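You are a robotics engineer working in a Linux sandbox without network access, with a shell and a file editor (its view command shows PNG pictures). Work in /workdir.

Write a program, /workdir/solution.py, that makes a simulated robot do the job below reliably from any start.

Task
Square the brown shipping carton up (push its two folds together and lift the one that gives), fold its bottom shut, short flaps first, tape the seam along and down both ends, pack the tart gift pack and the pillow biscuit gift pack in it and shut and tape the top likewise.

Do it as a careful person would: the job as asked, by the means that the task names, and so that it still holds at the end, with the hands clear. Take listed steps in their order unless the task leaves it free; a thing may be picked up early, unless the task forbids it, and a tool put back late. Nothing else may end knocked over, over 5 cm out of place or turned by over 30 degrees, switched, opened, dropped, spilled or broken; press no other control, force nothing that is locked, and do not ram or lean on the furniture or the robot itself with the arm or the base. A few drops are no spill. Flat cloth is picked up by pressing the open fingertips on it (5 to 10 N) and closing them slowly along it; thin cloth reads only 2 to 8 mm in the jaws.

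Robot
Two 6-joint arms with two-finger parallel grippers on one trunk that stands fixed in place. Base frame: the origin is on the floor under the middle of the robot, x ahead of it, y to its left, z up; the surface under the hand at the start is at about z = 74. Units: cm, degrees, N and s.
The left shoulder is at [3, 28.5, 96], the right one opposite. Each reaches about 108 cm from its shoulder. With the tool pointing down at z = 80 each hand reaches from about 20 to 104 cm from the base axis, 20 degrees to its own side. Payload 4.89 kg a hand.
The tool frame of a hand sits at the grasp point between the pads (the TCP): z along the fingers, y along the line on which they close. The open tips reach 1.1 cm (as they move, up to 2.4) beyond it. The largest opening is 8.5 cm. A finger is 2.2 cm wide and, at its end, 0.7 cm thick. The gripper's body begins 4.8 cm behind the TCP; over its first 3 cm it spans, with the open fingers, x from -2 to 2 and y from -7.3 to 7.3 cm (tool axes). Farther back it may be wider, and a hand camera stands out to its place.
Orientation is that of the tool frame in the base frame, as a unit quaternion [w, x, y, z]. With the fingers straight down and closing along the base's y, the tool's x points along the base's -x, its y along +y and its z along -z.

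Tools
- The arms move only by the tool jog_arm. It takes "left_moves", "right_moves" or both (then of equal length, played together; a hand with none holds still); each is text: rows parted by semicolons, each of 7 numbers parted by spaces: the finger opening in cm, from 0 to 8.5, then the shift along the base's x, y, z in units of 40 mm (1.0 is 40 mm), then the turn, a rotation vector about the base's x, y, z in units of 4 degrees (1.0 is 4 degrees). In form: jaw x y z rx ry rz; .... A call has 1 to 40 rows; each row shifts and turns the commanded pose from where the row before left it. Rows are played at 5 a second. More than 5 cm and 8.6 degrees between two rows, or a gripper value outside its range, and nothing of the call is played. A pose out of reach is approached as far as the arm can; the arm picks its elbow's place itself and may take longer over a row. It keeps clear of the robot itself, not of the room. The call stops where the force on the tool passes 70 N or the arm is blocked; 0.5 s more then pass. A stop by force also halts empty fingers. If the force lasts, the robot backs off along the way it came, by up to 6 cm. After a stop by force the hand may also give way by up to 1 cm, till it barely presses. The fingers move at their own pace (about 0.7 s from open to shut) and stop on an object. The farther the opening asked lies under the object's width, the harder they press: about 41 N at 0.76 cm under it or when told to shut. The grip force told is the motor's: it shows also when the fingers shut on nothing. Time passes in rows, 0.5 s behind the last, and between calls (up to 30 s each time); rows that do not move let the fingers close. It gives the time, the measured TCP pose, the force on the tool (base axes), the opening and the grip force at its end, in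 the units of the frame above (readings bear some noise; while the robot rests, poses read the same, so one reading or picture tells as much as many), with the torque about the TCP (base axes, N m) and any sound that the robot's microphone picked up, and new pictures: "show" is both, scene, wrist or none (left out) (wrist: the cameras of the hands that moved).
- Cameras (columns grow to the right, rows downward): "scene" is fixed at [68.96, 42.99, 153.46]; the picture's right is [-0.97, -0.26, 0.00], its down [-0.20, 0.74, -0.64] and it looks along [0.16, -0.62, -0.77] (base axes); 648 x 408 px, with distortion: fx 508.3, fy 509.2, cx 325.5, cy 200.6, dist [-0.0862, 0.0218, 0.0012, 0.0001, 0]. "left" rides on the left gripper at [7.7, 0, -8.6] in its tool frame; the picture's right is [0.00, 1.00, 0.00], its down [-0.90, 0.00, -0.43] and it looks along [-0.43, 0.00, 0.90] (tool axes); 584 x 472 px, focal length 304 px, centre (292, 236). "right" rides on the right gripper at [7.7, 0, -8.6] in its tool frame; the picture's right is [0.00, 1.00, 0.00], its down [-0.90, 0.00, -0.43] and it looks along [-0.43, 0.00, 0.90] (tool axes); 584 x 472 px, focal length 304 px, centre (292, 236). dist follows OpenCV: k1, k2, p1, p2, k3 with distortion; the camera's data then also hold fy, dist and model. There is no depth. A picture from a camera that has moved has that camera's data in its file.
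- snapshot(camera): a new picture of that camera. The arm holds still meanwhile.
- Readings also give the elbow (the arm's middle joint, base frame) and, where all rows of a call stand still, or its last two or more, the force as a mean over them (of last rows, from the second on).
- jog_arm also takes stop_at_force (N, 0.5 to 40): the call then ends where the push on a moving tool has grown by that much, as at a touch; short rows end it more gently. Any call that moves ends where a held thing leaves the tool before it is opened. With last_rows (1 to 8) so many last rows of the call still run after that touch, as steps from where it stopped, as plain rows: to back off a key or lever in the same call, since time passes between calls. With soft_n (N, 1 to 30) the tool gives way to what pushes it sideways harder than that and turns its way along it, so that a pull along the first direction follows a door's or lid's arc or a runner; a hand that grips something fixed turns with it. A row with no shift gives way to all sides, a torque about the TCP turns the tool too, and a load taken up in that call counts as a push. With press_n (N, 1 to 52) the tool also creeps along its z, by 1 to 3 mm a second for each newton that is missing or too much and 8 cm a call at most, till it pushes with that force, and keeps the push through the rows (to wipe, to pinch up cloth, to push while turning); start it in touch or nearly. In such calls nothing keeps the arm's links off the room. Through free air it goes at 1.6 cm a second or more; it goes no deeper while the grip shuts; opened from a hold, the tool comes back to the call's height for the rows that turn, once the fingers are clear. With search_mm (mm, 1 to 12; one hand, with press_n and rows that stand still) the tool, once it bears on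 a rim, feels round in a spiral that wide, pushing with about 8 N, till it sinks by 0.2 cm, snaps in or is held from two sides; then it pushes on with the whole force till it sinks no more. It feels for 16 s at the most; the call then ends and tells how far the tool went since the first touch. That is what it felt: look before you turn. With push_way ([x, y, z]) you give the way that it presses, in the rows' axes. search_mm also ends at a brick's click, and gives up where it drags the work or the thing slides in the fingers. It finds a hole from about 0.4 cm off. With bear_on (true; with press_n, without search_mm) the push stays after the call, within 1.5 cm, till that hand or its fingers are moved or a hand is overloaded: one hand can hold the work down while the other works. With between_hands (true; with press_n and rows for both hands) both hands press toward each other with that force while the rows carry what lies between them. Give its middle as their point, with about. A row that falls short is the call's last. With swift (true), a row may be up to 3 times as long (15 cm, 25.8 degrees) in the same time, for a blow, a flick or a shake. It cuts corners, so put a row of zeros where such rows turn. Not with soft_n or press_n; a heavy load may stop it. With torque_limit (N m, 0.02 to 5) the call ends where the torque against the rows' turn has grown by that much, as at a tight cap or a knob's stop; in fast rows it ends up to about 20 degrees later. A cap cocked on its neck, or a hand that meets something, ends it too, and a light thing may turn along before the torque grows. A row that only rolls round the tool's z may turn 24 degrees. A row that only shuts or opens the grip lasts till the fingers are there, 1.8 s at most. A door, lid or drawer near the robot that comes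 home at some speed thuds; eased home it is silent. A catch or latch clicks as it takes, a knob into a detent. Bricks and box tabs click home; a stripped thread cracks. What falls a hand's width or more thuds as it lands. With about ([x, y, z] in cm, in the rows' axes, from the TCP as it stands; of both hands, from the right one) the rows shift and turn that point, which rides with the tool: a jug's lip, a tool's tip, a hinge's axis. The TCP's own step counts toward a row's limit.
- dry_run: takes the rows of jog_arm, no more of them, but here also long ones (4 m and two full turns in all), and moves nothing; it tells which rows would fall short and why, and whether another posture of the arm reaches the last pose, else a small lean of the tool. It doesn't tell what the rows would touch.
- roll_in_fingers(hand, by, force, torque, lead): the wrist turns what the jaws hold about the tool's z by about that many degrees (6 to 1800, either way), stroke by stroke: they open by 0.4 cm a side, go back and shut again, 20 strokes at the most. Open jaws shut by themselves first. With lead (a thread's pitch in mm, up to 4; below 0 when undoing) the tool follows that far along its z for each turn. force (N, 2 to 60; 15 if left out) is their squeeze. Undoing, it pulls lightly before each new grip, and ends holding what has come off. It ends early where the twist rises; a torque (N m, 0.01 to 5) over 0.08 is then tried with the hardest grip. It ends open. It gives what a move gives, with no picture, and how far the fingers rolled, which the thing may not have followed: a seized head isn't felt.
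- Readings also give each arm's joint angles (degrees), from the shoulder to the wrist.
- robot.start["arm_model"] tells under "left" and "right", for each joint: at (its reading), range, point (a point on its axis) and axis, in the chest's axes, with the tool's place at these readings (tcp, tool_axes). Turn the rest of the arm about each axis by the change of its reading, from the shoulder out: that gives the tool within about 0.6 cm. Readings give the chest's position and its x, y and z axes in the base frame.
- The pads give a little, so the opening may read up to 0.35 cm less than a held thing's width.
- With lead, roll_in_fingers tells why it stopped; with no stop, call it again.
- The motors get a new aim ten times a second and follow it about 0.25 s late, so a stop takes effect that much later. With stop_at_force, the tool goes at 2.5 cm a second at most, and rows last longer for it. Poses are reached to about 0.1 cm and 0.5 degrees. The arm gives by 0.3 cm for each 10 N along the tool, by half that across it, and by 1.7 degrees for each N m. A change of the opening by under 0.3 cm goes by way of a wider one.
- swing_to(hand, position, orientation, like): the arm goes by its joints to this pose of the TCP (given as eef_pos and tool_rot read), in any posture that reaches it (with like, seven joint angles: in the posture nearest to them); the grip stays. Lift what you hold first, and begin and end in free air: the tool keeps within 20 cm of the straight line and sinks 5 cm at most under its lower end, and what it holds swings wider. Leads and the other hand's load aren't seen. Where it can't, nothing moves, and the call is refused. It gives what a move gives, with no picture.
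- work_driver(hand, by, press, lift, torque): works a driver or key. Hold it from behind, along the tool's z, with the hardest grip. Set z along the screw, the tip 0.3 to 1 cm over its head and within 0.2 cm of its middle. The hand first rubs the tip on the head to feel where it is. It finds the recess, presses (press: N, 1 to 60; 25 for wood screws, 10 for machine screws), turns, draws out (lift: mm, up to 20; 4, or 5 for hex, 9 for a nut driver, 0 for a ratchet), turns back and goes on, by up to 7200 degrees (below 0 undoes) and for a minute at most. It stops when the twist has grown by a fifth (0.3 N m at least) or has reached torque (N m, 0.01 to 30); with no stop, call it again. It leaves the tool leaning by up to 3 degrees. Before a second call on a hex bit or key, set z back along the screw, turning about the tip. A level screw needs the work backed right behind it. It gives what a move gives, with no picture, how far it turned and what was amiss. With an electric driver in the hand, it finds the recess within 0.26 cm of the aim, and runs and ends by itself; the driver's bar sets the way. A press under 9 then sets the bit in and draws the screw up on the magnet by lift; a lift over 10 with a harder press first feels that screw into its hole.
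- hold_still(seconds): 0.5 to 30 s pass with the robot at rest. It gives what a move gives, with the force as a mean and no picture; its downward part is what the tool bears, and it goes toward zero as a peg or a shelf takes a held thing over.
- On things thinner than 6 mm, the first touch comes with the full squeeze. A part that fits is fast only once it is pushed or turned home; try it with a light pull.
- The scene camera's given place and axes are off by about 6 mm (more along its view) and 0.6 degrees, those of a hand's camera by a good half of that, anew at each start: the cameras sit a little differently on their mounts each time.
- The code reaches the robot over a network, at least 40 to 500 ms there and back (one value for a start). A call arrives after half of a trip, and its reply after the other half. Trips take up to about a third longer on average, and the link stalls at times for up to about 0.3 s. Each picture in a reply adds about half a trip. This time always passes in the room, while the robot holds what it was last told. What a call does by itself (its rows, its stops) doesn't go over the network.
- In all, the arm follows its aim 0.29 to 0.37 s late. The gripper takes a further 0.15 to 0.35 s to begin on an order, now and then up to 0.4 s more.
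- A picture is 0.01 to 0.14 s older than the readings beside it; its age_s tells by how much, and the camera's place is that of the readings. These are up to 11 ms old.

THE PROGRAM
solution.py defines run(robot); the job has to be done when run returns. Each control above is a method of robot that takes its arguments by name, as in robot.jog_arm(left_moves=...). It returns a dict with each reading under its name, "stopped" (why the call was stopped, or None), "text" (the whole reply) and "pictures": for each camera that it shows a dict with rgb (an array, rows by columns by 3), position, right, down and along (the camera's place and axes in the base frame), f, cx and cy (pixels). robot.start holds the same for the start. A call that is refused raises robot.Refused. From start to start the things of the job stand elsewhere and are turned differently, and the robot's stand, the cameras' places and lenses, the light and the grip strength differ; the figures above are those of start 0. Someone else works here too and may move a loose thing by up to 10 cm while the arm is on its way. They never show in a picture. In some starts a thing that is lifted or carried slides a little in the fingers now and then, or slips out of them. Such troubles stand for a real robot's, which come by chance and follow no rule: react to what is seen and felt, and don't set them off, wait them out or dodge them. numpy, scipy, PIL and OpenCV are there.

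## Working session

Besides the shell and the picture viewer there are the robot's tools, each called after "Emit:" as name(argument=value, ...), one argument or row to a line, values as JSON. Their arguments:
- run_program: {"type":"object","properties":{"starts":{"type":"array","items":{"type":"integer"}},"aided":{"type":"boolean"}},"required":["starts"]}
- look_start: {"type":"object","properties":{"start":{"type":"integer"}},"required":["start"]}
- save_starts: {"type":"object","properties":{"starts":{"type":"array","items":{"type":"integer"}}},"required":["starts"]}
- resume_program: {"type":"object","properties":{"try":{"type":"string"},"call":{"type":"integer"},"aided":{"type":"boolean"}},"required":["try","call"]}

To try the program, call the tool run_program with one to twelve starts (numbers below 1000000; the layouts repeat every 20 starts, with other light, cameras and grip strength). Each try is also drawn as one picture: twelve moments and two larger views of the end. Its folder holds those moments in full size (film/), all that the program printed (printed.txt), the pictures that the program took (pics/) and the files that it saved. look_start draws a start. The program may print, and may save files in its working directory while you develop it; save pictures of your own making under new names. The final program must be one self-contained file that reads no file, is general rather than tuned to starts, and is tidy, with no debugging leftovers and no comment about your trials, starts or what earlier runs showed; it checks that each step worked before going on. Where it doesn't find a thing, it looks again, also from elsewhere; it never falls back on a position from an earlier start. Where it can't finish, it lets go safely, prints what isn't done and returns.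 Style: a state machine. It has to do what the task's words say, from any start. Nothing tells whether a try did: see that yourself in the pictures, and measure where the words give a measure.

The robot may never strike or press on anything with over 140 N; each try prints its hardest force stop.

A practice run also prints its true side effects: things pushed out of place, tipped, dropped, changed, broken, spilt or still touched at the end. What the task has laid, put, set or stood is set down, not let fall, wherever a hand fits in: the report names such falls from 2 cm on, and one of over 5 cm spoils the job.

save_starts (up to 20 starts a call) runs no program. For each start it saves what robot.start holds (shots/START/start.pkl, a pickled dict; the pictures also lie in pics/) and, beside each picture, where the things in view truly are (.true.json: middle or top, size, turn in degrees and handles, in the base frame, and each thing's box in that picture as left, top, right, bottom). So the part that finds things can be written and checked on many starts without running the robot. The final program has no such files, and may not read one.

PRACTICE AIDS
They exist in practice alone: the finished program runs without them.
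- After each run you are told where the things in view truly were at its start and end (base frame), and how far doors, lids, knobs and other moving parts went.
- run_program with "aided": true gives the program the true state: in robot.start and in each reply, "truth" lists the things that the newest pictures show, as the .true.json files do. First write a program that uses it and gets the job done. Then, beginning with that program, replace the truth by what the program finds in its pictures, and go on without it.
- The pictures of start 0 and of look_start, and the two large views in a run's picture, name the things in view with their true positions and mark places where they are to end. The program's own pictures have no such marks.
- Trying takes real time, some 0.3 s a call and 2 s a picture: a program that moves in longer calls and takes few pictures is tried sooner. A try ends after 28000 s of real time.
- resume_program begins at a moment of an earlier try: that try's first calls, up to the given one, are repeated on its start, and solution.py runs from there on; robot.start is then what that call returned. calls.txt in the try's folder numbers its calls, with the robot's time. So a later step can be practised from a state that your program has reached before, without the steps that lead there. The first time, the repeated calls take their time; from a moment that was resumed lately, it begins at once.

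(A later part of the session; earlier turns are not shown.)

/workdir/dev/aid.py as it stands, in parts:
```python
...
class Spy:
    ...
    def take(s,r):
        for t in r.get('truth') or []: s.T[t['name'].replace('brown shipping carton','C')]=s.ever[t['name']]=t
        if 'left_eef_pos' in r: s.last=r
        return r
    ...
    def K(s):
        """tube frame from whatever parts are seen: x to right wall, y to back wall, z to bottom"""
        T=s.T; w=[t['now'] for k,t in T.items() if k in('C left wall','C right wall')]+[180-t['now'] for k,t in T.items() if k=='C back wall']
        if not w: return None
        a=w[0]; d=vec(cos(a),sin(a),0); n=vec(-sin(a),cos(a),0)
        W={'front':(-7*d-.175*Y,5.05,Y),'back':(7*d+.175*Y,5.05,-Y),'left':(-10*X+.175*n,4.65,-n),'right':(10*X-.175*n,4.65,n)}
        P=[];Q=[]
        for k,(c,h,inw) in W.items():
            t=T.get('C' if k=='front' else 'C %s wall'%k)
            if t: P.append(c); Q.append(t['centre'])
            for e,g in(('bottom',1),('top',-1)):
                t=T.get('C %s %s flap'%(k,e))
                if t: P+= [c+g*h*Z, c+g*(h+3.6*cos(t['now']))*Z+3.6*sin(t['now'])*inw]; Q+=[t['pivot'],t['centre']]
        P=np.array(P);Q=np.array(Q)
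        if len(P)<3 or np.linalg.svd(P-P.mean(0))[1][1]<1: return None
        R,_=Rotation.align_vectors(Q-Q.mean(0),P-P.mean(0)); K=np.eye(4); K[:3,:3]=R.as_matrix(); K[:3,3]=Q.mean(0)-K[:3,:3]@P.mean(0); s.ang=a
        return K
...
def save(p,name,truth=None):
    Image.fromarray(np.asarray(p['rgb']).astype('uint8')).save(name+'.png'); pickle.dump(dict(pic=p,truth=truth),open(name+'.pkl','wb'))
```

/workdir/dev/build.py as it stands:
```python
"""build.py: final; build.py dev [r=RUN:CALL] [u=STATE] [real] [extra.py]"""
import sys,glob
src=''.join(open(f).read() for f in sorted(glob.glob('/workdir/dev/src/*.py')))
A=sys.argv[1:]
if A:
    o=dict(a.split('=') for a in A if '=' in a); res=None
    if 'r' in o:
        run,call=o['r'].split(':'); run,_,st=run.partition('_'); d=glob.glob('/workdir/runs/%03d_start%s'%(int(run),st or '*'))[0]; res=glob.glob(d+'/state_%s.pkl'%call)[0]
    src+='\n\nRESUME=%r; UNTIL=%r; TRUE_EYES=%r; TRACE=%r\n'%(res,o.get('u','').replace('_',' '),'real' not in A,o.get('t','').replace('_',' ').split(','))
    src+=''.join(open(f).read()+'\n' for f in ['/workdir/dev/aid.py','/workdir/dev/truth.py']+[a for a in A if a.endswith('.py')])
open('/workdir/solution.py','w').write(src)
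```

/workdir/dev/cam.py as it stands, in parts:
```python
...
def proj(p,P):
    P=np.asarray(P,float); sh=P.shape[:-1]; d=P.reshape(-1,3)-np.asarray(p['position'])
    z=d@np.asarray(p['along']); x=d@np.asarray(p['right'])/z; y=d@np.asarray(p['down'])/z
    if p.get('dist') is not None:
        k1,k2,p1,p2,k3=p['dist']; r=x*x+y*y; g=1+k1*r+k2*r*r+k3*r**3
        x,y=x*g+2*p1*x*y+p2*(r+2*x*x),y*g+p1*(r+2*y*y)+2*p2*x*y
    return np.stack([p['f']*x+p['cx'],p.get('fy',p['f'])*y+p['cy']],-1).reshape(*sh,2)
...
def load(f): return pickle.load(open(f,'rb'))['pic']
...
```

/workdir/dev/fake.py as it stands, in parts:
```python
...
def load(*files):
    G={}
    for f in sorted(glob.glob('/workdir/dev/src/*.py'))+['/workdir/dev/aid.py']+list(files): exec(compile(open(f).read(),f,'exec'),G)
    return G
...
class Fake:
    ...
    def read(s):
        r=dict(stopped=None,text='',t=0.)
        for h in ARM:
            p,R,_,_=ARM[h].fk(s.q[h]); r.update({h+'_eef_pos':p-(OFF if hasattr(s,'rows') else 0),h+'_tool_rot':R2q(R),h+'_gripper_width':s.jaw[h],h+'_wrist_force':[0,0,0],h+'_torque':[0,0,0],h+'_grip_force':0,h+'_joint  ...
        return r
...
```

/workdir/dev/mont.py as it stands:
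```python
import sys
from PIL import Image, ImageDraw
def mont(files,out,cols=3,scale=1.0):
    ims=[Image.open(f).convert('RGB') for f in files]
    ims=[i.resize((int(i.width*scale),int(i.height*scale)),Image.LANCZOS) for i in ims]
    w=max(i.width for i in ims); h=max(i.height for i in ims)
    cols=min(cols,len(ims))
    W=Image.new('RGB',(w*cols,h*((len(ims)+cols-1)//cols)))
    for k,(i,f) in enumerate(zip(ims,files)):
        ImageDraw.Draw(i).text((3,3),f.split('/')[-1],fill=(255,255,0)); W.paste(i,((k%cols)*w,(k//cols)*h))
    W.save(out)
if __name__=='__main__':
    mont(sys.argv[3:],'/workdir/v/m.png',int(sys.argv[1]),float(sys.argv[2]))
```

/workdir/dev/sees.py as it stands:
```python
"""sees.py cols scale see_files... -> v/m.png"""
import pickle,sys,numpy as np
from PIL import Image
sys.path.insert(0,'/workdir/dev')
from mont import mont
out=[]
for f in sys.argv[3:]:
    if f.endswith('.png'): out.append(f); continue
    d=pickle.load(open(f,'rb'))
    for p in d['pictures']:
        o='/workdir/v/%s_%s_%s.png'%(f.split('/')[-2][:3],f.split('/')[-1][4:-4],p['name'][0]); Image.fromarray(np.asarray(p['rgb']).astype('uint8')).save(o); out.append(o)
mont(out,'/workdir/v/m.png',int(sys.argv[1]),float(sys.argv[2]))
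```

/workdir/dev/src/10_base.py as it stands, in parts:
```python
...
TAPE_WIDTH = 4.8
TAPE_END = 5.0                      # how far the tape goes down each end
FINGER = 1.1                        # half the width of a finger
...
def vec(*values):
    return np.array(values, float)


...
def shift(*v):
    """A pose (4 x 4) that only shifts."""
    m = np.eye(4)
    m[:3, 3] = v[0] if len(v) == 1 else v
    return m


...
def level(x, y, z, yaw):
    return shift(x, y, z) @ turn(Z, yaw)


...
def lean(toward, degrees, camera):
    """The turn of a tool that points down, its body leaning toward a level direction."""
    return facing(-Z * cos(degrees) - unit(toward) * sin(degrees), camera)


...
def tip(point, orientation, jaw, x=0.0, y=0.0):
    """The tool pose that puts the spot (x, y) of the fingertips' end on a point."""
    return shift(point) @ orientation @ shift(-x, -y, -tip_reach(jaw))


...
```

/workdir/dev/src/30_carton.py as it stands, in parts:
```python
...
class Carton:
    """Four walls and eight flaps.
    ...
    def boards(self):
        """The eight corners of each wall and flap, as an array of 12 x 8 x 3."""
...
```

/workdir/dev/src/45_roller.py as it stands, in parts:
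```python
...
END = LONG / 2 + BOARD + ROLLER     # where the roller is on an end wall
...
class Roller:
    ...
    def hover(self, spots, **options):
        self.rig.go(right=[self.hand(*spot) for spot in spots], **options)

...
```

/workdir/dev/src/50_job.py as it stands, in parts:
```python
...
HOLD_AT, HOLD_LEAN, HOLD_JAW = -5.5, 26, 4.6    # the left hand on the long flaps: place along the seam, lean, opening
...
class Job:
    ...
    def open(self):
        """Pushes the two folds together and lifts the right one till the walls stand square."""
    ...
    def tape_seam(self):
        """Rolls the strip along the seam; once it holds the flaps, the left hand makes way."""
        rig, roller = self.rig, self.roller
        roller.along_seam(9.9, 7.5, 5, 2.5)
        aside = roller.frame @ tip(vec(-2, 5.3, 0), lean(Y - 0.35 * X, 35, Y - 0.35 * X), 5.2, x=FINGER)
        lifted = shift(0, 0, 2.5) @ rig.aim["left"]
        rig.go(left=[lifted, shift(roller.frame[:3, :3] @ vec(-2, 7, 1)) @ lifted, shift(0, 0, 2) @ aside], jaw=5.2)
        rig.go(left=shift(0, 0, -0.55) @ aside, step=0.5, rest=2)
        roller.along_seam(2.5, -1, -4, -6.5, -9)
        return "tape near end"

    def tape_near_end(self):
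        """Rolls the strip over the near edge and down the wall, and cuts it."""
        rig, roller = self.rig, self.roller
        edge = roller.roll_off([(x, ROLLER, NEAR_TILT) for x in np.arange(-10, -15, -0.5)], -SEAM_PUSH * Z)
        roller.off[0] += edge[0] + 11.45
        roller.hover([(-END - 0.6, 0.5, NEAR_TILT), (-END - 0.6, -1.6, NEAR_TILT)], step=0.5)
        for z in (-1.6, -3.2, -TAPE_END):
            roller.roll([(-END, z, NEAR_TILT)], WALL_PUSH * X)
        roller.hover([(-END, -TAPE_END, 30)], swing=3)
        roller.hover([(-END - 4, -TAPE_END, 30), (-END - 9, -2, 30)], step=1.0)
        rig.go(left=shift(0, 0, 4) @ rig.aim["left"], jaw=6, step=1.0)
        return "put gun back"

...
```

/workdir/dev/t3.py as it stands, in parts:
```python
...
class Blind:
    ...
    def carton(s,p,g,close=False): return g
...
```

View /workdir/v/m.png

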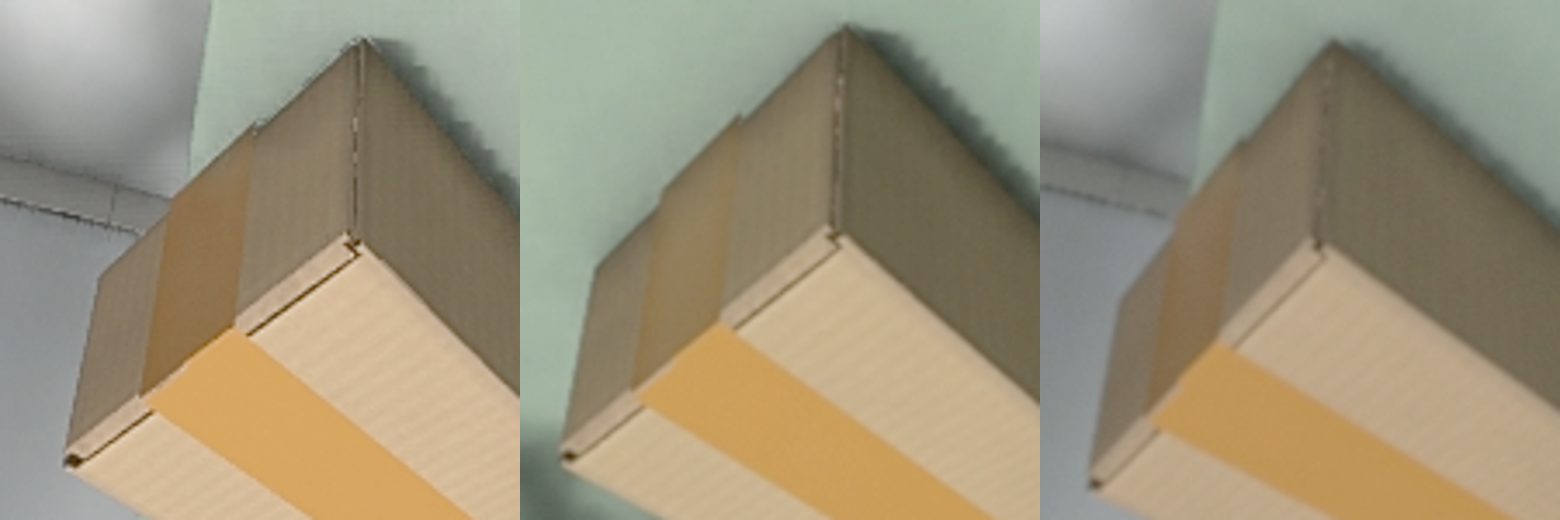

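```bash
cd /workdir/dev; python3 - <<'E'
f='src/50_job.py'; s=open(f).read()
s=s.replace("tip(vec(-2, 5.3, 0), lean(Y - 0.35 * X, 35, Y - 0.35 * X), 5.2, x=FINGER)","tip(vec(-2, 6.15, 0), lean(Y - 0.25 * X, 35, Y - 0.25 * X), HOLD_JAW, x=FINGER)")
s=s.replace("shift(0, 0, 2) @ aside], jaw=5.2)","shift(0, 0, 2) @ aside])")
s=s.replace("""        roller.hover([(-END, -TAPE_END, 30)], swing=3)
""","""        roller.hover([(-END - 0.4, -TAPE_END, 55), (-END - 0.4, -TAPE_END, 30)], swing=3)
""")
open(f,'w').write(s)
f='src/10_base.py'; s=open(f).read()
s=s.replace("TAPE_END = 5.0 ","TAPE_END = 4.8 ")
open(f,'w').write(s)
E
cat t3.py; timeout 550 python3 t3.py 0 5 10 11 19 2>&1 | tail -40
```

```text
"""kinematic dry run of the whole job on all layouts, perfect sight"""
from fake import *
import json,pickle
G=load(); globals().update({k:v for k,v in G.items() if not k.startswith('__')})
G['print']=lambda *a:None
def layout(n):
    T={}
    for c in('scene','left','right'):
        for t in json.load(open(f'/workdir/shots/{n}/pics/000_{c}.true.json'))['things']: T[t['name']]=t
    g=T['blue tape gun']; c=T['brown shipping carton']; m=place(level(*c['centre'],c['yaw']),[7,0,0])
    return vec(g['centre'][0]-15.3,g['centre'][1]),level(*g['centre'],g['yaw'])@shift(13.95,-4.9,0),lying(m[0],m[1],c['yaw'],2),{k:level(*T[n]['centre'],T[n]['yaw']) for k,n in(('tart','tart gift pack'),('pillow','pillow biscuit gift pack'))}
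class Blind:
    def __init__(s,L): s.L=L
    def picture(s,c): return None
    def everything(s,p): return s.L
    def carton(s,p,g,close=False): return g
    def gun(s,p,g): return g
    def pack(s,p,n,g): return g
    def held_gun(s,p,g,c): return g
    def __getattr__(s,n): return lambda *a,**k:None
class FRig(Rig):
    def move(s,left=None,right=None,**k):
        if 'stop_at_force' in k and s.state!='open-down':
            f={'open':.38,'turn over':.5,'lay out':.55,'put pack':.77,'put gun back':.75}.get(s.state,1)
            if s.state=='open' and left is not None: return super().move(left,right)
            super().move(*[None if w is None else blend(s.aim[h],w,f) for h,w in zip(HANDS,(left,right))]); return 'touch'
        return super().move(left,right,**k)
    def width(s,h): return {'stand':.35,'align':.35,'fold long':.35,'take gun':2.2,'take pack':5.5,'put pack':5.5}.get(getattr(s,'state',''),8.5)
    def force(s,h):
        return vec(0,0,0)
    def wait(s,t): pass
src=open('/workdir/dev/src/45_roller.py').read().replace('felt > 0.8 * force','True').replace('(force - felt)','0').replace('press([spot], push) < 1.5','press([spot], push) < 1.5 and (spot[1] > .5 and spot[0] > 0 or -12 < spot[0] < -11.4)'); exec(src,G)
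for n in map(int,sys.argv[1:]) if sys.argv[1:] else range(20):
    L=layout(n); f=Fake(tuple(L[0].round(1).tolist())); f.start.update(arm_model=kin.M); f.start['chest position']=[0,0,96]
    j=Job(f); j.rig=FRig(f); j.eyes=Blind(L); st='survey'; print('layout',n)
    while st:
        j.rig.state=st; f.state=st+str(j.end)
        try: nx=getattr(j,st.replace(' ','_'))()
        except Trouble as e: print('  ',st,'TROUBLE',e); break
        f.report(st+str(j.end)); st=nx
    pickle.dump(f.keys,open('/workdir/dev/keys_%d.pkl'%n,'wb'))
layout 0
layout 5
layout 10
layout 11
   stand0: Rtable 0.7
   take pack1: Lleaf -2.0
layout 19
   stand0: Rtable 0.8
   take pack1: Lleaf 0.5
```

```bash
cd /workdir/dev; python3 build.py dev
```

```text
(no output)
```

Emit:
run_program(
  starts=[40,43,47,50],
  aided=true,
)

```text
start 40: the program crashed; ended at 7 s after 6 calls; force stops 0; side effects: none; picture: runs/033_start40/film.png
truly, at the start (base frame, cm): tart gift pack middle [71.5, 0.3, 75.9], turned 172.0 degrees; brown shipping carton inside top [85.5, -14.0, 81.3], turned -124.0 degrees; pillow biscuit gift pack middle [93.7, 0.8, 75.9], turned -11.0 degrees; brown shipping carton right bottom flap middle [72.9, -26.0, 74.4], turned to -0.0 degrees (shut 90.0, open 0.0); brown shipping carton back bottom flap middle [74.2, -23.3, 75.1], turned to 0.0 degrees (shut 90.0, open 0.0); brown shipping carton right wall middle [79.7, -30.6, 74.4], turned to 2.0 degrees (shut 90.0, open 0.0); brown shipping carton back wall middle [81.4, -28.1, 75.1], turned to 178.0 degrees (shut 90.0, open 0.0); blue tape gun middle [79.4, -49.5, 76.9], turned 2.0 degrees; brown shipping carton right top flap middle [86.6, -35.2, 74.4], turned to -0.0 degrees (shut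 90.0, open 0.0); brown shipping carton back top flap middle [88.6, -32.9, 75.1], turned to 0.0 degrees (shut 90.0, open 0.0)
truly, at the end (base frame, cm): tart gift pack middle [71.5, 0.3, 75.9], turned 172.0 degrees; brown shipping carton inside top [85.5, -14.0, 81.3], turned -124.0 degrees; pillow biscuit gift pack middle [93.7, 0.8, 75.9], turned -11.0 degrees
truly, parts that move: brown shipping carton right bottom flap turns from 90 (shut) to 0 (open) degrees: -0 at the start, -0 to -0 on the way, -0 at the end; brown shipping carton back bottom flap turns from 90 (shut) to 0 (open) degrees: 0 at the start, 0 to 0 on the way, 0 at the end; brown shipping carton right wall turns from 90 (shut) to 0 (open) degrees: 2 at the start, 2 to 2 on the way, 2 at the end; brown shipping carton back wall turns from 90 (shut) to 0 (open) degrees: 178 at the start, 178 to 178 on the way, 178 at the end; brown shipping carton right top flap turns from 90 (shut) to 0 (open) degrees: -0 at the start, -0 to -0 on the way, -0 at the end; brown shipping carton back top flap turns from 90 (shut) to 0 (open) degrees: 0 at the start, 0 to 0 on the way, 0 at the end
Traceback (most recent call last):
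  File "solution.py", line 1141, in run
    try: state=getattr(job,state.replace(' ','_'))()
               ~~~~~~~~~~~~~~~~~~~~~~~~~~~~~~~~~~~^^
  File "solution.py", line 507, in survey
    self.table, self.gun, self.carton, self.packs = self.eyes.everything(pictures)
                                                    ~~~~~~~~~~~~~~~~~~~~^^^^^^^^^^
  File "solution.py", line 1101, in everything
    return vec(g[0,3]-15.3,g[1,3]),g@shift(13.95,-4.9,0),s.true_carton(None),{k:s.thing(n) for k,n in NAMES.items()}
                                                         ~~~~~~~~~~~~~^^^^^^
  File "solution.py", line 1090, in true_carton
    c=s.robot.T.get('C') or s.robot.ever['brown shipping carton']; m=place(level(*c['centre'],c['yaw']),[7,0,0]); K=lying(m[0],m[1],c['yaw'],2).pose; s.robot.ang=2
                            ~~~~~~~~~~~~^^^^^^^^^^^^^^^^^^^^^^^^^
KeyError: 'brown shipping carton'

start 43: the program ran to its end; ended at 709 s after 282 calls; force stops 0; side effects: none; picture: runs/033_start43/film.png
truly, at the start (base frame, cm): brown shipping carton middle [78.1, -11.1, 74.2], turned -76.0 degrees; tart gift pack middle [75.8, 5.2, 75.9], turned 11.0 degrees; brown shipping carton inside top [73.8, -12.2, 81.3], turned -76.0 degrees; pillow biscuit gift pack middle [93.3, 8.4, 75.9], turned -1.0 degrees; brown shipping carton back bottom flap middle [73.1, -26.8, 75.1], turned to 0.0 degrees (shut 90.0, open 0.0); brown shipping carton back wall middle [81.5, -24.7, 75.1], turned to 178.0 degrees (shut 90.0, open 0.0); brown shipping carton front bottom flap middle [69.7, -13.2, 74.2], turned to 0.0 degrees (shut 90.0, open 0.0); brown shipping carton left bottom flap middle [69.4, -10.2, 74.8], turned to 0.0 degrees (shut 90.0,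 open 0.0); blue tape gun middle [79.3, -44.5, 76.9], turned 2.0 degrees; brown shipping carton left wall middle [77.4, -8.2, 74.8], turned to 2.0 degrees (shut 90.0, open 0.0); brown shipping carton back top flap middle [89.8, -22.7, 75.1], turned to 0.0 degrees (shut 90.0, open 0.0); brown shipping carton front top flap middle [86.5, -9.1, 74.2], turned to 0.0 degrees (shut 90.0, open 0.0); brown shipping carton left top flap middle [85.4, -6.2, 74.8], turned to 0.0 degrees (shut 90.0, open 0.0); carton leaflet middle [108.8, -26.8, 87.3], turned -85.0 degrees
truly, at the end (base frame, cm): brown shipping carton middle [69.1, -18.4, 79.2], turned 149.0 degrees; brown shipping carton right top flap middle [67.1, -8.8, 83.9], turned to 90.0 degrees (shut 90.0, open 0.0); brown shipping carton front top flap middle [71.0, -15.3, 84.3], turned to 90.3 degrees (shut 90.0, open 0.0); brown shipping carton back top flap middle [74.6, -9.1, 84.3], turned to 90.3 degrees (shut 90.0, open 0.0); brown shipping carton right wall middle [64.1, -7.0, 79.2], turned to 89.6 degrees (shut 90.0, open 0.0); brown shipping carton back wall middle [76.4, -6.0, 79.2], turned to 90.4 degrees (shut 90.0, open 0.0); brown shipping carton left top flap middle [78.5, -15.6, 83.9], turned to 90.0 degrees (shut 90.0, open 0.0); brown shipping carton left wall middle [81.5, -17.4, 79.2], turned to 89.6 degrees (shut 90.0, open 0.0); blue tape gun middle [79.7, -44.8, 76.9], turned -8.0 degrees
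truly, parts that move: brown shipping carton back bottom flap turns from 90 (shut) to 0 (open) degrees: 0 at the start, -0.2 to 90.3 on the way, 90 at the end; brown shipping carton back wall turns from 90 (shut) to 0 (open) degrees: 178 at the start, 45 to 178 on the way, 90.4 at the end; brown shipping carton front bottom flap turns from 90 (shut) to 0 (open) degrees: 0 at the start, -0.1 to 90.3 on the way, 90 at the end; brown shipping carton left bottom flap turns from 90 (shut) to 0 (open) degrees: 0 at the start, -27.1 to 141.6 on the way, 89.7 at the end; brown shipping carton left wall turns from 90 (shut) to 0 (open) degrees: 2 at the start, 2 to 135 on the way, 89.6 at the end; brown shipping carton back top flap turns from 90 (shut) to 0 (open) degrees: 0 at the start, -53.1 to 90.3 on the way, 90.3 at the end; brown shipping carton front top flap turns from 90 (shut) to 0 (open) degrees: 0 at the start, -54.5 to 90.3 on the way, 90.3 at the end; brown shipping carton left top flap turns from 90 (shut) to 0 (open) degrees: 0 at the start, 0 to 135.1 on the way, 90 at the end
  !129  heard: snap
  !272  heard: snap

start 47: the program ran to its end; ended at 698 s after 276 calls; force stops 0; side effects: none; picture: runs/033_start47/film.png
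truly, at the start (base frame, cm): brown shipping carton middle [67.1, -9.9, 74.2], turned -84.0 degrees; tart gift pack middle [68.1, 9.1, 75.9], turned 105.0 degrees; brown shipping carton inside top [62.7, -10.3, 81.3], turned -84.0 degrees; pillow biscuit gift pack middle [88.5, 5.2, 75.9], turned -4.0 degrees; brown shipping carton back bottom flap middle [60.0, -24.7, 75.1], turned to 0.0 degrees (shut 90.0, open 0.0); brown shipping carton front bottom flap middle [58.5, -10.7, 74.2], turned to 0.0 degrees (shut 90.0, open 0.0); brown shipping carton left bottom flap middle [58.6, -7.7, 74.8], turned to 0.0 degrees (shut 90.0, open 0.0); brown shipping carton back wall middle [68.6, -23.8, 75.1], turned to 178.0 degrees (shut 90.0, open 0.0); brown shipping carton left wall middle [66.8, -6.9, 74.8], turned to 2.0 degrees (shut 90.0, open 0.0); brown shipping carton back top flap middle [77.1, -22.9, 75.1], turned to 0.0 degrees (shut 90.0, open 0.0); brown shipping carton left top flap middle [75.0, -6.0, 74.8], turned to 0.0 degrees (shut 90.0, open 0.0); brown shipping carton front top flap middle [75.7, -9.0, 74.2], turned to 0.0 degrees (shut 90.0, open 0.0); blue tape gun middle [69.3, -44.5, 76.9], turned 2.0 degrees
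truly, at the end (base frame, cm): brown shipping carton middle [64.5, -18.0, 79.2], turned 156.0 degrees; brown shipping carton right top flap middle [61.4, -8.7, 83.9], turned to 89.9 degrees (shut 90.0, open 0.0); brown shipping carton front top flap middle [66.0, -14.8, 84.3], turned to 90.3 degrees (shut 90.0, open 0.0); brown shipping carton back top flap middle [68.9, -8.1, 84.3], turned to 90.3 degrees (shut 90.0, open 0.0); brown shipping carton right wall middle [58.2, -7.2, 79.2], turned to 89.4 degrees (shut 90.0, open 0.0); brown shipping carton back wall middle [70.3, -4.9, 79.2], turned to 90.6 degrees (shut 90.0, open 0.0); brown shipping carton left top flap middle [73.5, -14.2, 83.9], turned to 89.9 degrees (shut 90.0, open 0.0); brown shipping carton left wall middle [76.7, -15.6, 79.2], turned to 89.4 degrees (shut 90.0, open 0.0); blue tape gun middle [68.9, -45.0, 76.9], turned -8.0 degrees
truly, parts that move: brown shipping carton back bottom flap turns from 90 (shut) to 0 (open) degrees: 0 at the start, 0 to 90.3 on the way, 90 at the end; brown shipping carton front bottom flap turns from 90 (shut) to 0 (open) degrees: 0 at the start, 0 to 90.3 on the way, 90 at the end; brown shipping carton left bottom flap turns from 90 (shut) to 0 (open) degrees: 0 at the start, -28.5 to 142.2 on the way, 89.7 at the end; brown shipping carton back wall turns from 90 (shut) to 0 (open) degrees: 178 at the start, 45 to 178 on the way, 90.6 at the end; brown shipping carton left wall turns from 90 (shut) to 0 (open) degrees: 2 at the start, 2 to 135 on the way, 89.4 at the end; brown shipping carton back top flap turns from 90 (shut) to 0 (open) degrees: 0 at the start, -53.7 to 90.3 on the way, 90.3 at the end; brown shipping carton left top flap turns from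 90 (shut) to 0 (open) degrees: 0 at the start, 0 to 136 on the way, 89.9 at the end; brown shipping carton front top flap turns from 90 (shut) to 0 (open) degrees: 0 at the start, -52.9 to 90.3 on the way, 90.3 at the end
  !123  heard: snap
  !265  heard: snap

start 50: the program ran to its end; ended at 704 s after 284 calls; force stops 0; side effects: none; picture: runs/033_start50/film.png
truly, at the start (base frame, cm): brown shipping carton middle [73.2, -21.6, 74.2], turned -78.0 degrees; tart gift pack middle [71.9, -1.6, 75.9], turned -90.0 degrees; brown shipping carton inside top [68.8, -22.5, 81.3], turned -78.0 degrees; pillow biscuit gift pack middle [93.2, 2.0, 75.9], turned 173.0 degrees; brown shipping carton back bottom flap middle [67.7, -37.1, 75.1], turned to 0.0 degrees (shut 90.0, open 0.0); brown shipping carton back wall middle [76.2, -35.2, 75.1], turned to 178.0 degrees (shut 90.0, open 0.0); brown shipping carton front bottom flap middle [64.8, -23.4, 74.2], turned to 0.0 degrees (shut 90.0, open 0.0); brown shipping carton left bottom flap middle [64.5, -20.3, 74.8], turned to 0.0 degrees (shut 90.0, open 0.0); blue tape gun middle [79.4, -54.5, 76.9], turned 2.0 degrees; brown shipping carton left wall middle [72.6, -18.6, 74.8], turned to 2.0 degrees (shut 90.0, open 0.0); brown shipping carton back top flap middle [84.6, -33.4, 75.1], turned to 0.0 degrees (shut 90.0, open 0.0)
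truly, at the end (base frame, cm): brown shipping carton middle [69.0, -28.5, 79.2], turned 146.0 degrees; brown shipping carton right top flap middle [67.5, -18.8, 83.9], turned to 89.9 degrees (shut 90.0, open 0.0); brown shipping carton front top flap middle [71.0, -25.6, 84.3], turned to 90.2 degrees (shut 90.0, open 0.0); brown shipping carton back top flap middle [74.8, -19.5, 84.3], turned to 90.2 degrees (shut 90.0, open 0.0); brown shipping carton right wall middle [64.5, -16.8, 79.2], turned to 88.9 degrees (shut 90.0, open 0.0); brown shipping carton left top flap middle [78.4, -26.3, 83.9], turned to 89.9 degrees (shut 90.0, open 0.0); brown shipping carton back wall middle [76.8, -16.5, 79.2], turned to 91.1 degrees (shut 90.0, open 0.0); brown shipping carton left wall middle [81.3, -28.2, 79.2], turned to 88.9 degrees (shut 90.0, open 0.0); blue tape gun middle [79.4, -54.9, 76.9], turned -8.0 degrees
truly, parts that move: brown shipping carton back bottom flap turns from 90 (shut) to 0 (open) degrees: 0 at the start, -1.5 to 90.3 on the way, 90 at the end; brown shipping carton back wall turns from 90 (shut) to 0 (open) degrees: 178 at the start, 45 to 178 on the way, 91.1 at the end; brown shipping carton front bottom flap turns from 90 (shut) to 0 (open) degrees: 0 at the start, -1.5 to 90.3 on the way, 90 at the end; brown shipping carton left bottom flap turns from 90 (shut) to 0 (open) degrees: 0 at the start, -28.3 to 141.5 on the way, 89.7 at the end; brown shipping carton left wall turns from 90 (shut) to 0 (open) degrees: 2 at the start, 2 to 135 on the way, 88.9 at the end; brown shipping carton back top flap turns from 90 (shut) to 0 (open) degrees: 0 at the start, -52.4 to 90.3 on the way, 90.2 at the end; brown shipping carton left top flap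 turns from 90 (shut) to 0 (open) degrees: 0 at the start, 0 to 137.5 on the way, 89.9 at the end; brown shipping carton front top flap turns from 90 (shut) to 0 (open) degrees: 0 at the start, -53.8 to 90.3 on the way, 90.2 at the end
  !126  heard: snap
  !274  heard: snap
```

```bash
cd /workdir
ls runs/033_start47/see_* | xargs -n1 basename | tr '\n' ' '; python3 dev/sees.py 5 0.55 $(ls runs/033_start47/see_* | head -10)
```

```text
see_004_all.pkl see_007_carton.pkl see_010_glance.pkl see_018_carton.pkl see_022_glance.pkl see_035_carton.pkl see_038_glance.pkl see_057_carton.pkl see_060_glance.pkl see_068_carton.pkl see_070_glance.pkl see_075_carton.pkl see_083_carton.pkl see_085_gun.pkl see_087_gun.pkl see_093_held.pkl see_133_carton.pkl see_136_glance.pkl see_145_carton.pkl see_148_glance.pkl see_157_carton.pkl see_160_glance.pkl see_166_carton.pkl see_168_pack.pkl see_170_pack.pkl see_175_pack.pkl see_182_carton.pkl see_184_pack.pkl see_186_pack.pkl see_192_pack.pkl see_199_carton.pkl see_202_glance.pkl see_210_carton.pkl see_212_glance.pkl see_217_carton.pkl see_225_carton.pkl see_227_gun.pkl see_229_gun.pkl see_235_held.pkl see_276_carton.pkl 
```

View /workdir/v/m.png

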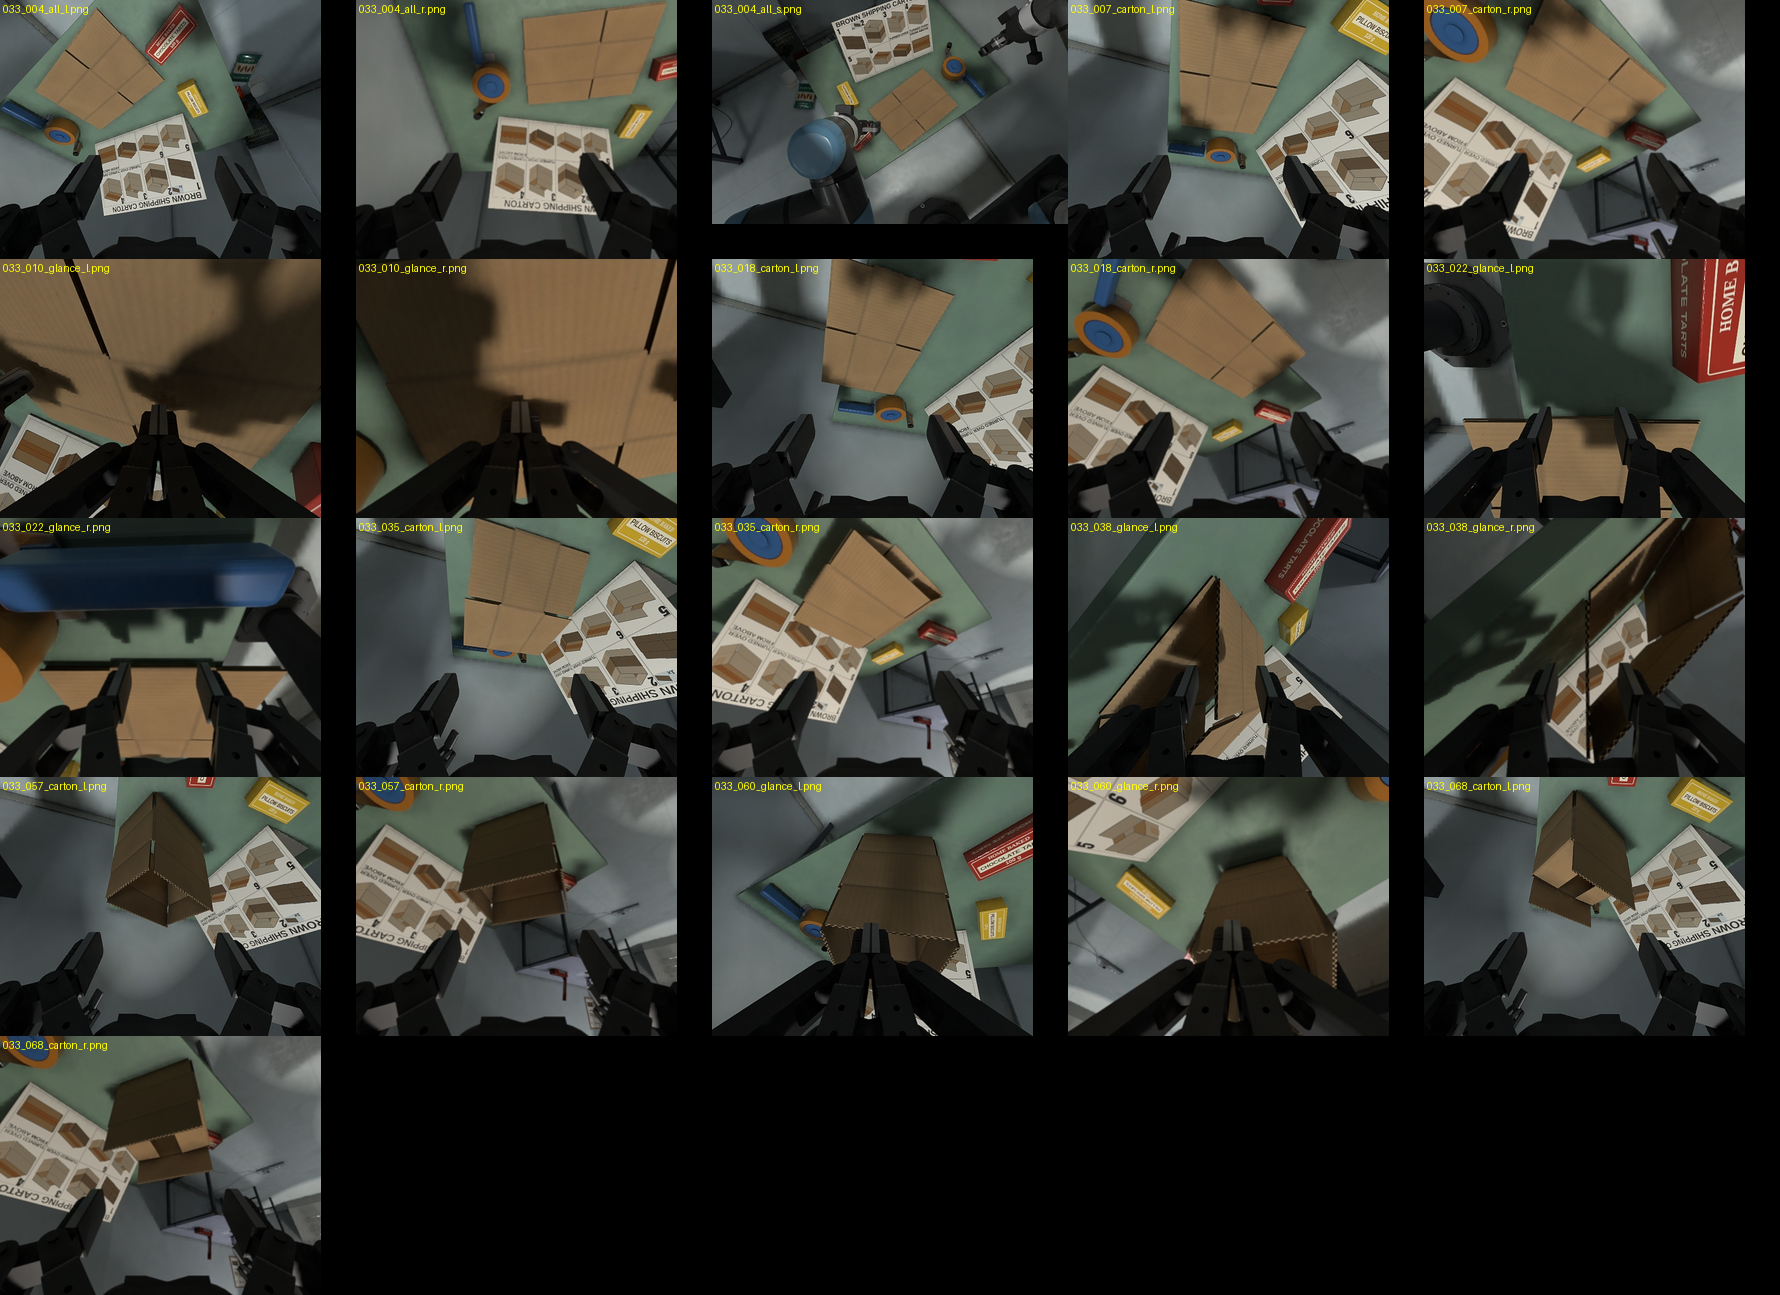

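```bash
cd /workdir; python3 dev/sees.py 6 0.5 $(ls runs/033_start47/see_* | sed -n '11,26p;30,35p')
```

```text
(no output)
```

View /workdir/v/m.png

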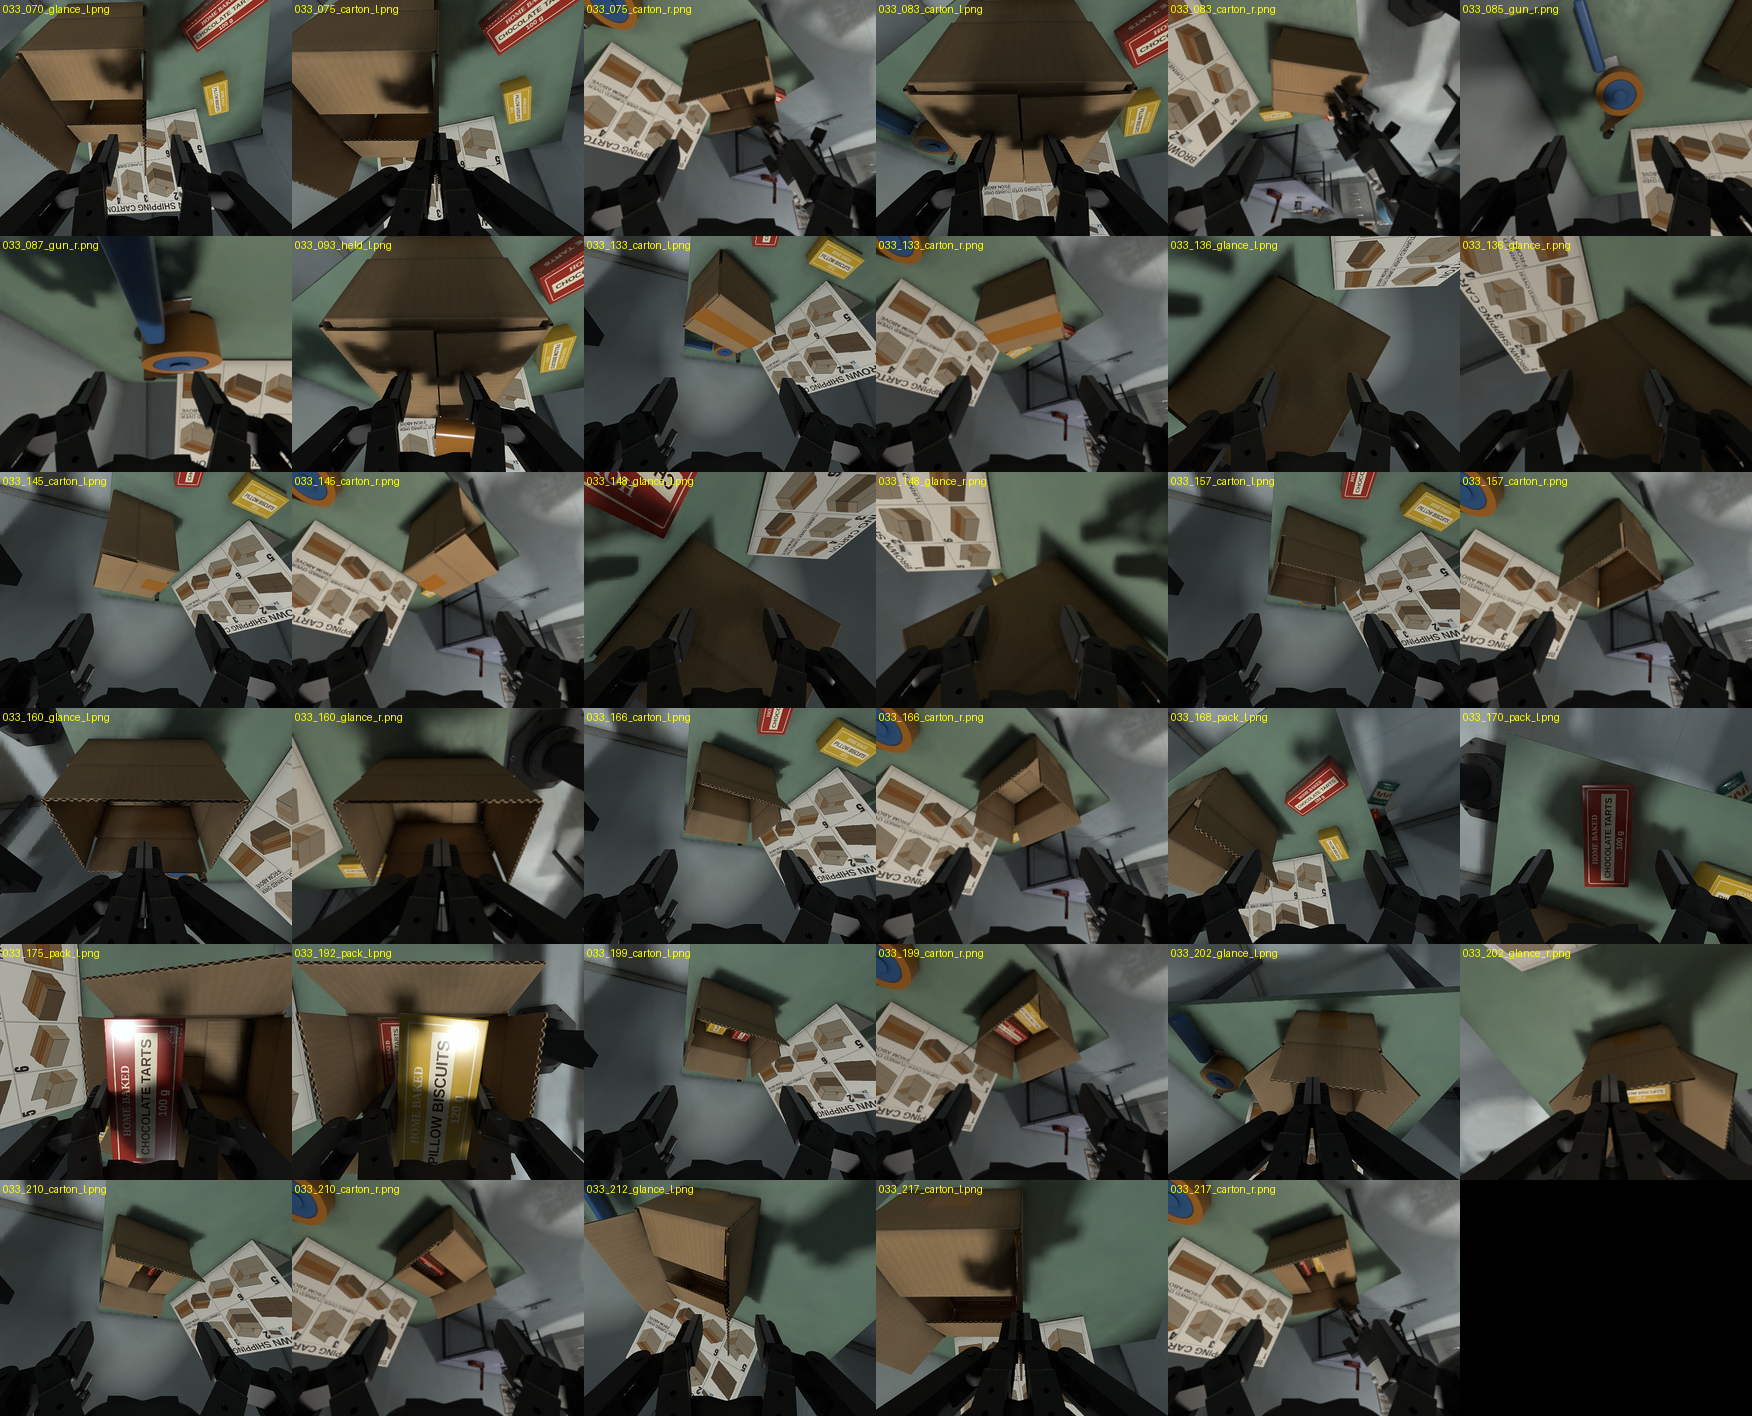

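```bash
cd /workdir/dev; cat > data.py <<'E'
"""offline vision data: see files with true poses"""
import glob,pickle,sys,numpy as np
sys.path.insert(0,'/workdir/dev')
SRC=''.join(open(f).read() for f in sorted(glob.glob('/workdir/dev/src/*.py')))
exec(SRC); exec(open('/workdir/dev/aid.py').read())
NAMES={'tart':'tart gift pack','pillow':'pillow biscuit gift pack'}
class S0(Spy):
    def __init__(s): s.T={}; s.ever={}
def truth(d):
    s=S0()
    for p in d['pictures']: s.take(p)
    K=s.K(); c=None
    if K is not None:
        F=np.array(d['guess'][2]).copy() if d['kind'] in('carton','glance') else np.zeros((2,4)); known=np.zeros((2,4),bool)
        for e,en in enumerate(('bottom','top')):
            for i,w in enumerate(('left','right','front','back')):
                t=s.T.get('C %s %s flap'%(w,en))
                if t: F[e,i]=t['now']; known[e,i]=True
        c=Carton(K,s.ang,F); c.known=known
    d['true']=c; d['T']=s.T
    g=s.T.get('blue tape gun'); d['truegun']=g and level(*g['centre'],g['yaw'])@shift(13.95,-4.9,0)
    d['truepacks']={k:level(*s.T[n]['centre'],s.T[n]['yaw']) for k,n in NAMES.items() if n in s.T}
    return d
def see(f):
    d=truth(pickle.load(open(f,'rb'))); d['file']=f; d['id']=f.split('/')[-2].replace('_start','_')+':'+f.split('/')[-1][4:7]; return d
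def files(kind='*',runs='03[2-9]'): return sorted(glob.glob('/workdir/runs/%s_start*/see_*_%s.pkl'%(runs,kind)))
E
python3 - <<'E'
from data import *
from cam import proj
from PIL import Image
fs=files('all','0*'); print(len(fs),[f.split('/')[-2] for f in fs])
d=see(fs[-1]); print({k:(v if k not in('rgb','truth','tools') else '') for k,v in d['pictures'][0].items()})
# chroma histograms: inside the true carton / outside, per run
out=[]
for run in ('032_start22','032_start25','032_start12','033_start43','033_start47','033_start50'):
  for cam in(0,1):
    H=np.zeros((2,200,200))
    for f in sorted(glob.glob('/workdir/runs/%s/see_*carton.pkl'%run)):
        d=see(f)
        if d['true'] is None: continue
        p=d['pictures'][cam]; m=np.zeros(p['rgb'].shape[:2],'uint8')
        B=d['true'].boards()
        if ((B-p['position'])@p['along']).min()<2: continue
        for b in proj(p,B): cv2.fillConvexPoly(m,cv2.convexHull(b.round().astype('int32')),1)
        L=np.log(cv2.GaussianBlur(p['rgb'].astype('float32'),(0,0),1)+6); a=L[...,0]-L[...,1]; b=L[...,1]-L[...,2]
        for k,mm in enumerate((cv2.erode(m,np.ones((11,11)))>0,cv2.dilate(m,np.ones((11,11)))==0)):
            mm[260:]=0
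            H[k]+=np.histogram2d(b[mm],a[mm],200,[[-.7,1.5],[-.9,1.3]])[0]
    im=np.stack([np.log1p(H[0])*25,np.log1p(H[1])*25,H[0]*0],-1).clip(0,255).astype('uint8')[::-1].copy()
    for v in(-.5,0,.5,1): im[:,int((v+.9)/2.2*200),2]=255 if v==0 else 130; im[199-int((v+.7)/2.2*200),:,2]=255 if v==0 else 130
    out.append(cv2.resize(im,None,fx=1.5,fy=1.5))
Image.fromarray(np.vstack([np.hstack(out[0::2]),np.hstack(out[1::2])])).save('/workdir/v/m.png')
E
```

```text
17 ['016_start19', '021_start0', '021_start11', '025_start0', '025_start12', '025_start22', '025_start5', '029_start12', '029_start22', '029_start25', '032_start12', '032_start22', '032_start25', '033_start40', '033_start43', '033_start47', '033_start50']
{'position': array([ 54.75,  15.56, 119.53]), 'right': array([0.58, 0.82, 0.  ]), 'down': array([ 0.55, -0.39,  0.74]), 'along': array([ 0.61, -0.42, -0.67]), 'f': 304.1, 'cx': 292.0, 'cy': 236.0, 'age_s': 0.041, 'rgb': '', 'truth': '', 'name': 'left', 'tools': '', 'jaws': {'left': 8.55, 'right': 8.51}, 'joints': {'left': [14.9, 9.2, 0.0, 87.6, 117.8, 82.5, -18.9], 'right': [-9.0, -2.7, 0.0, 93.9, 105.9, 87.5, -8.5]}}
```

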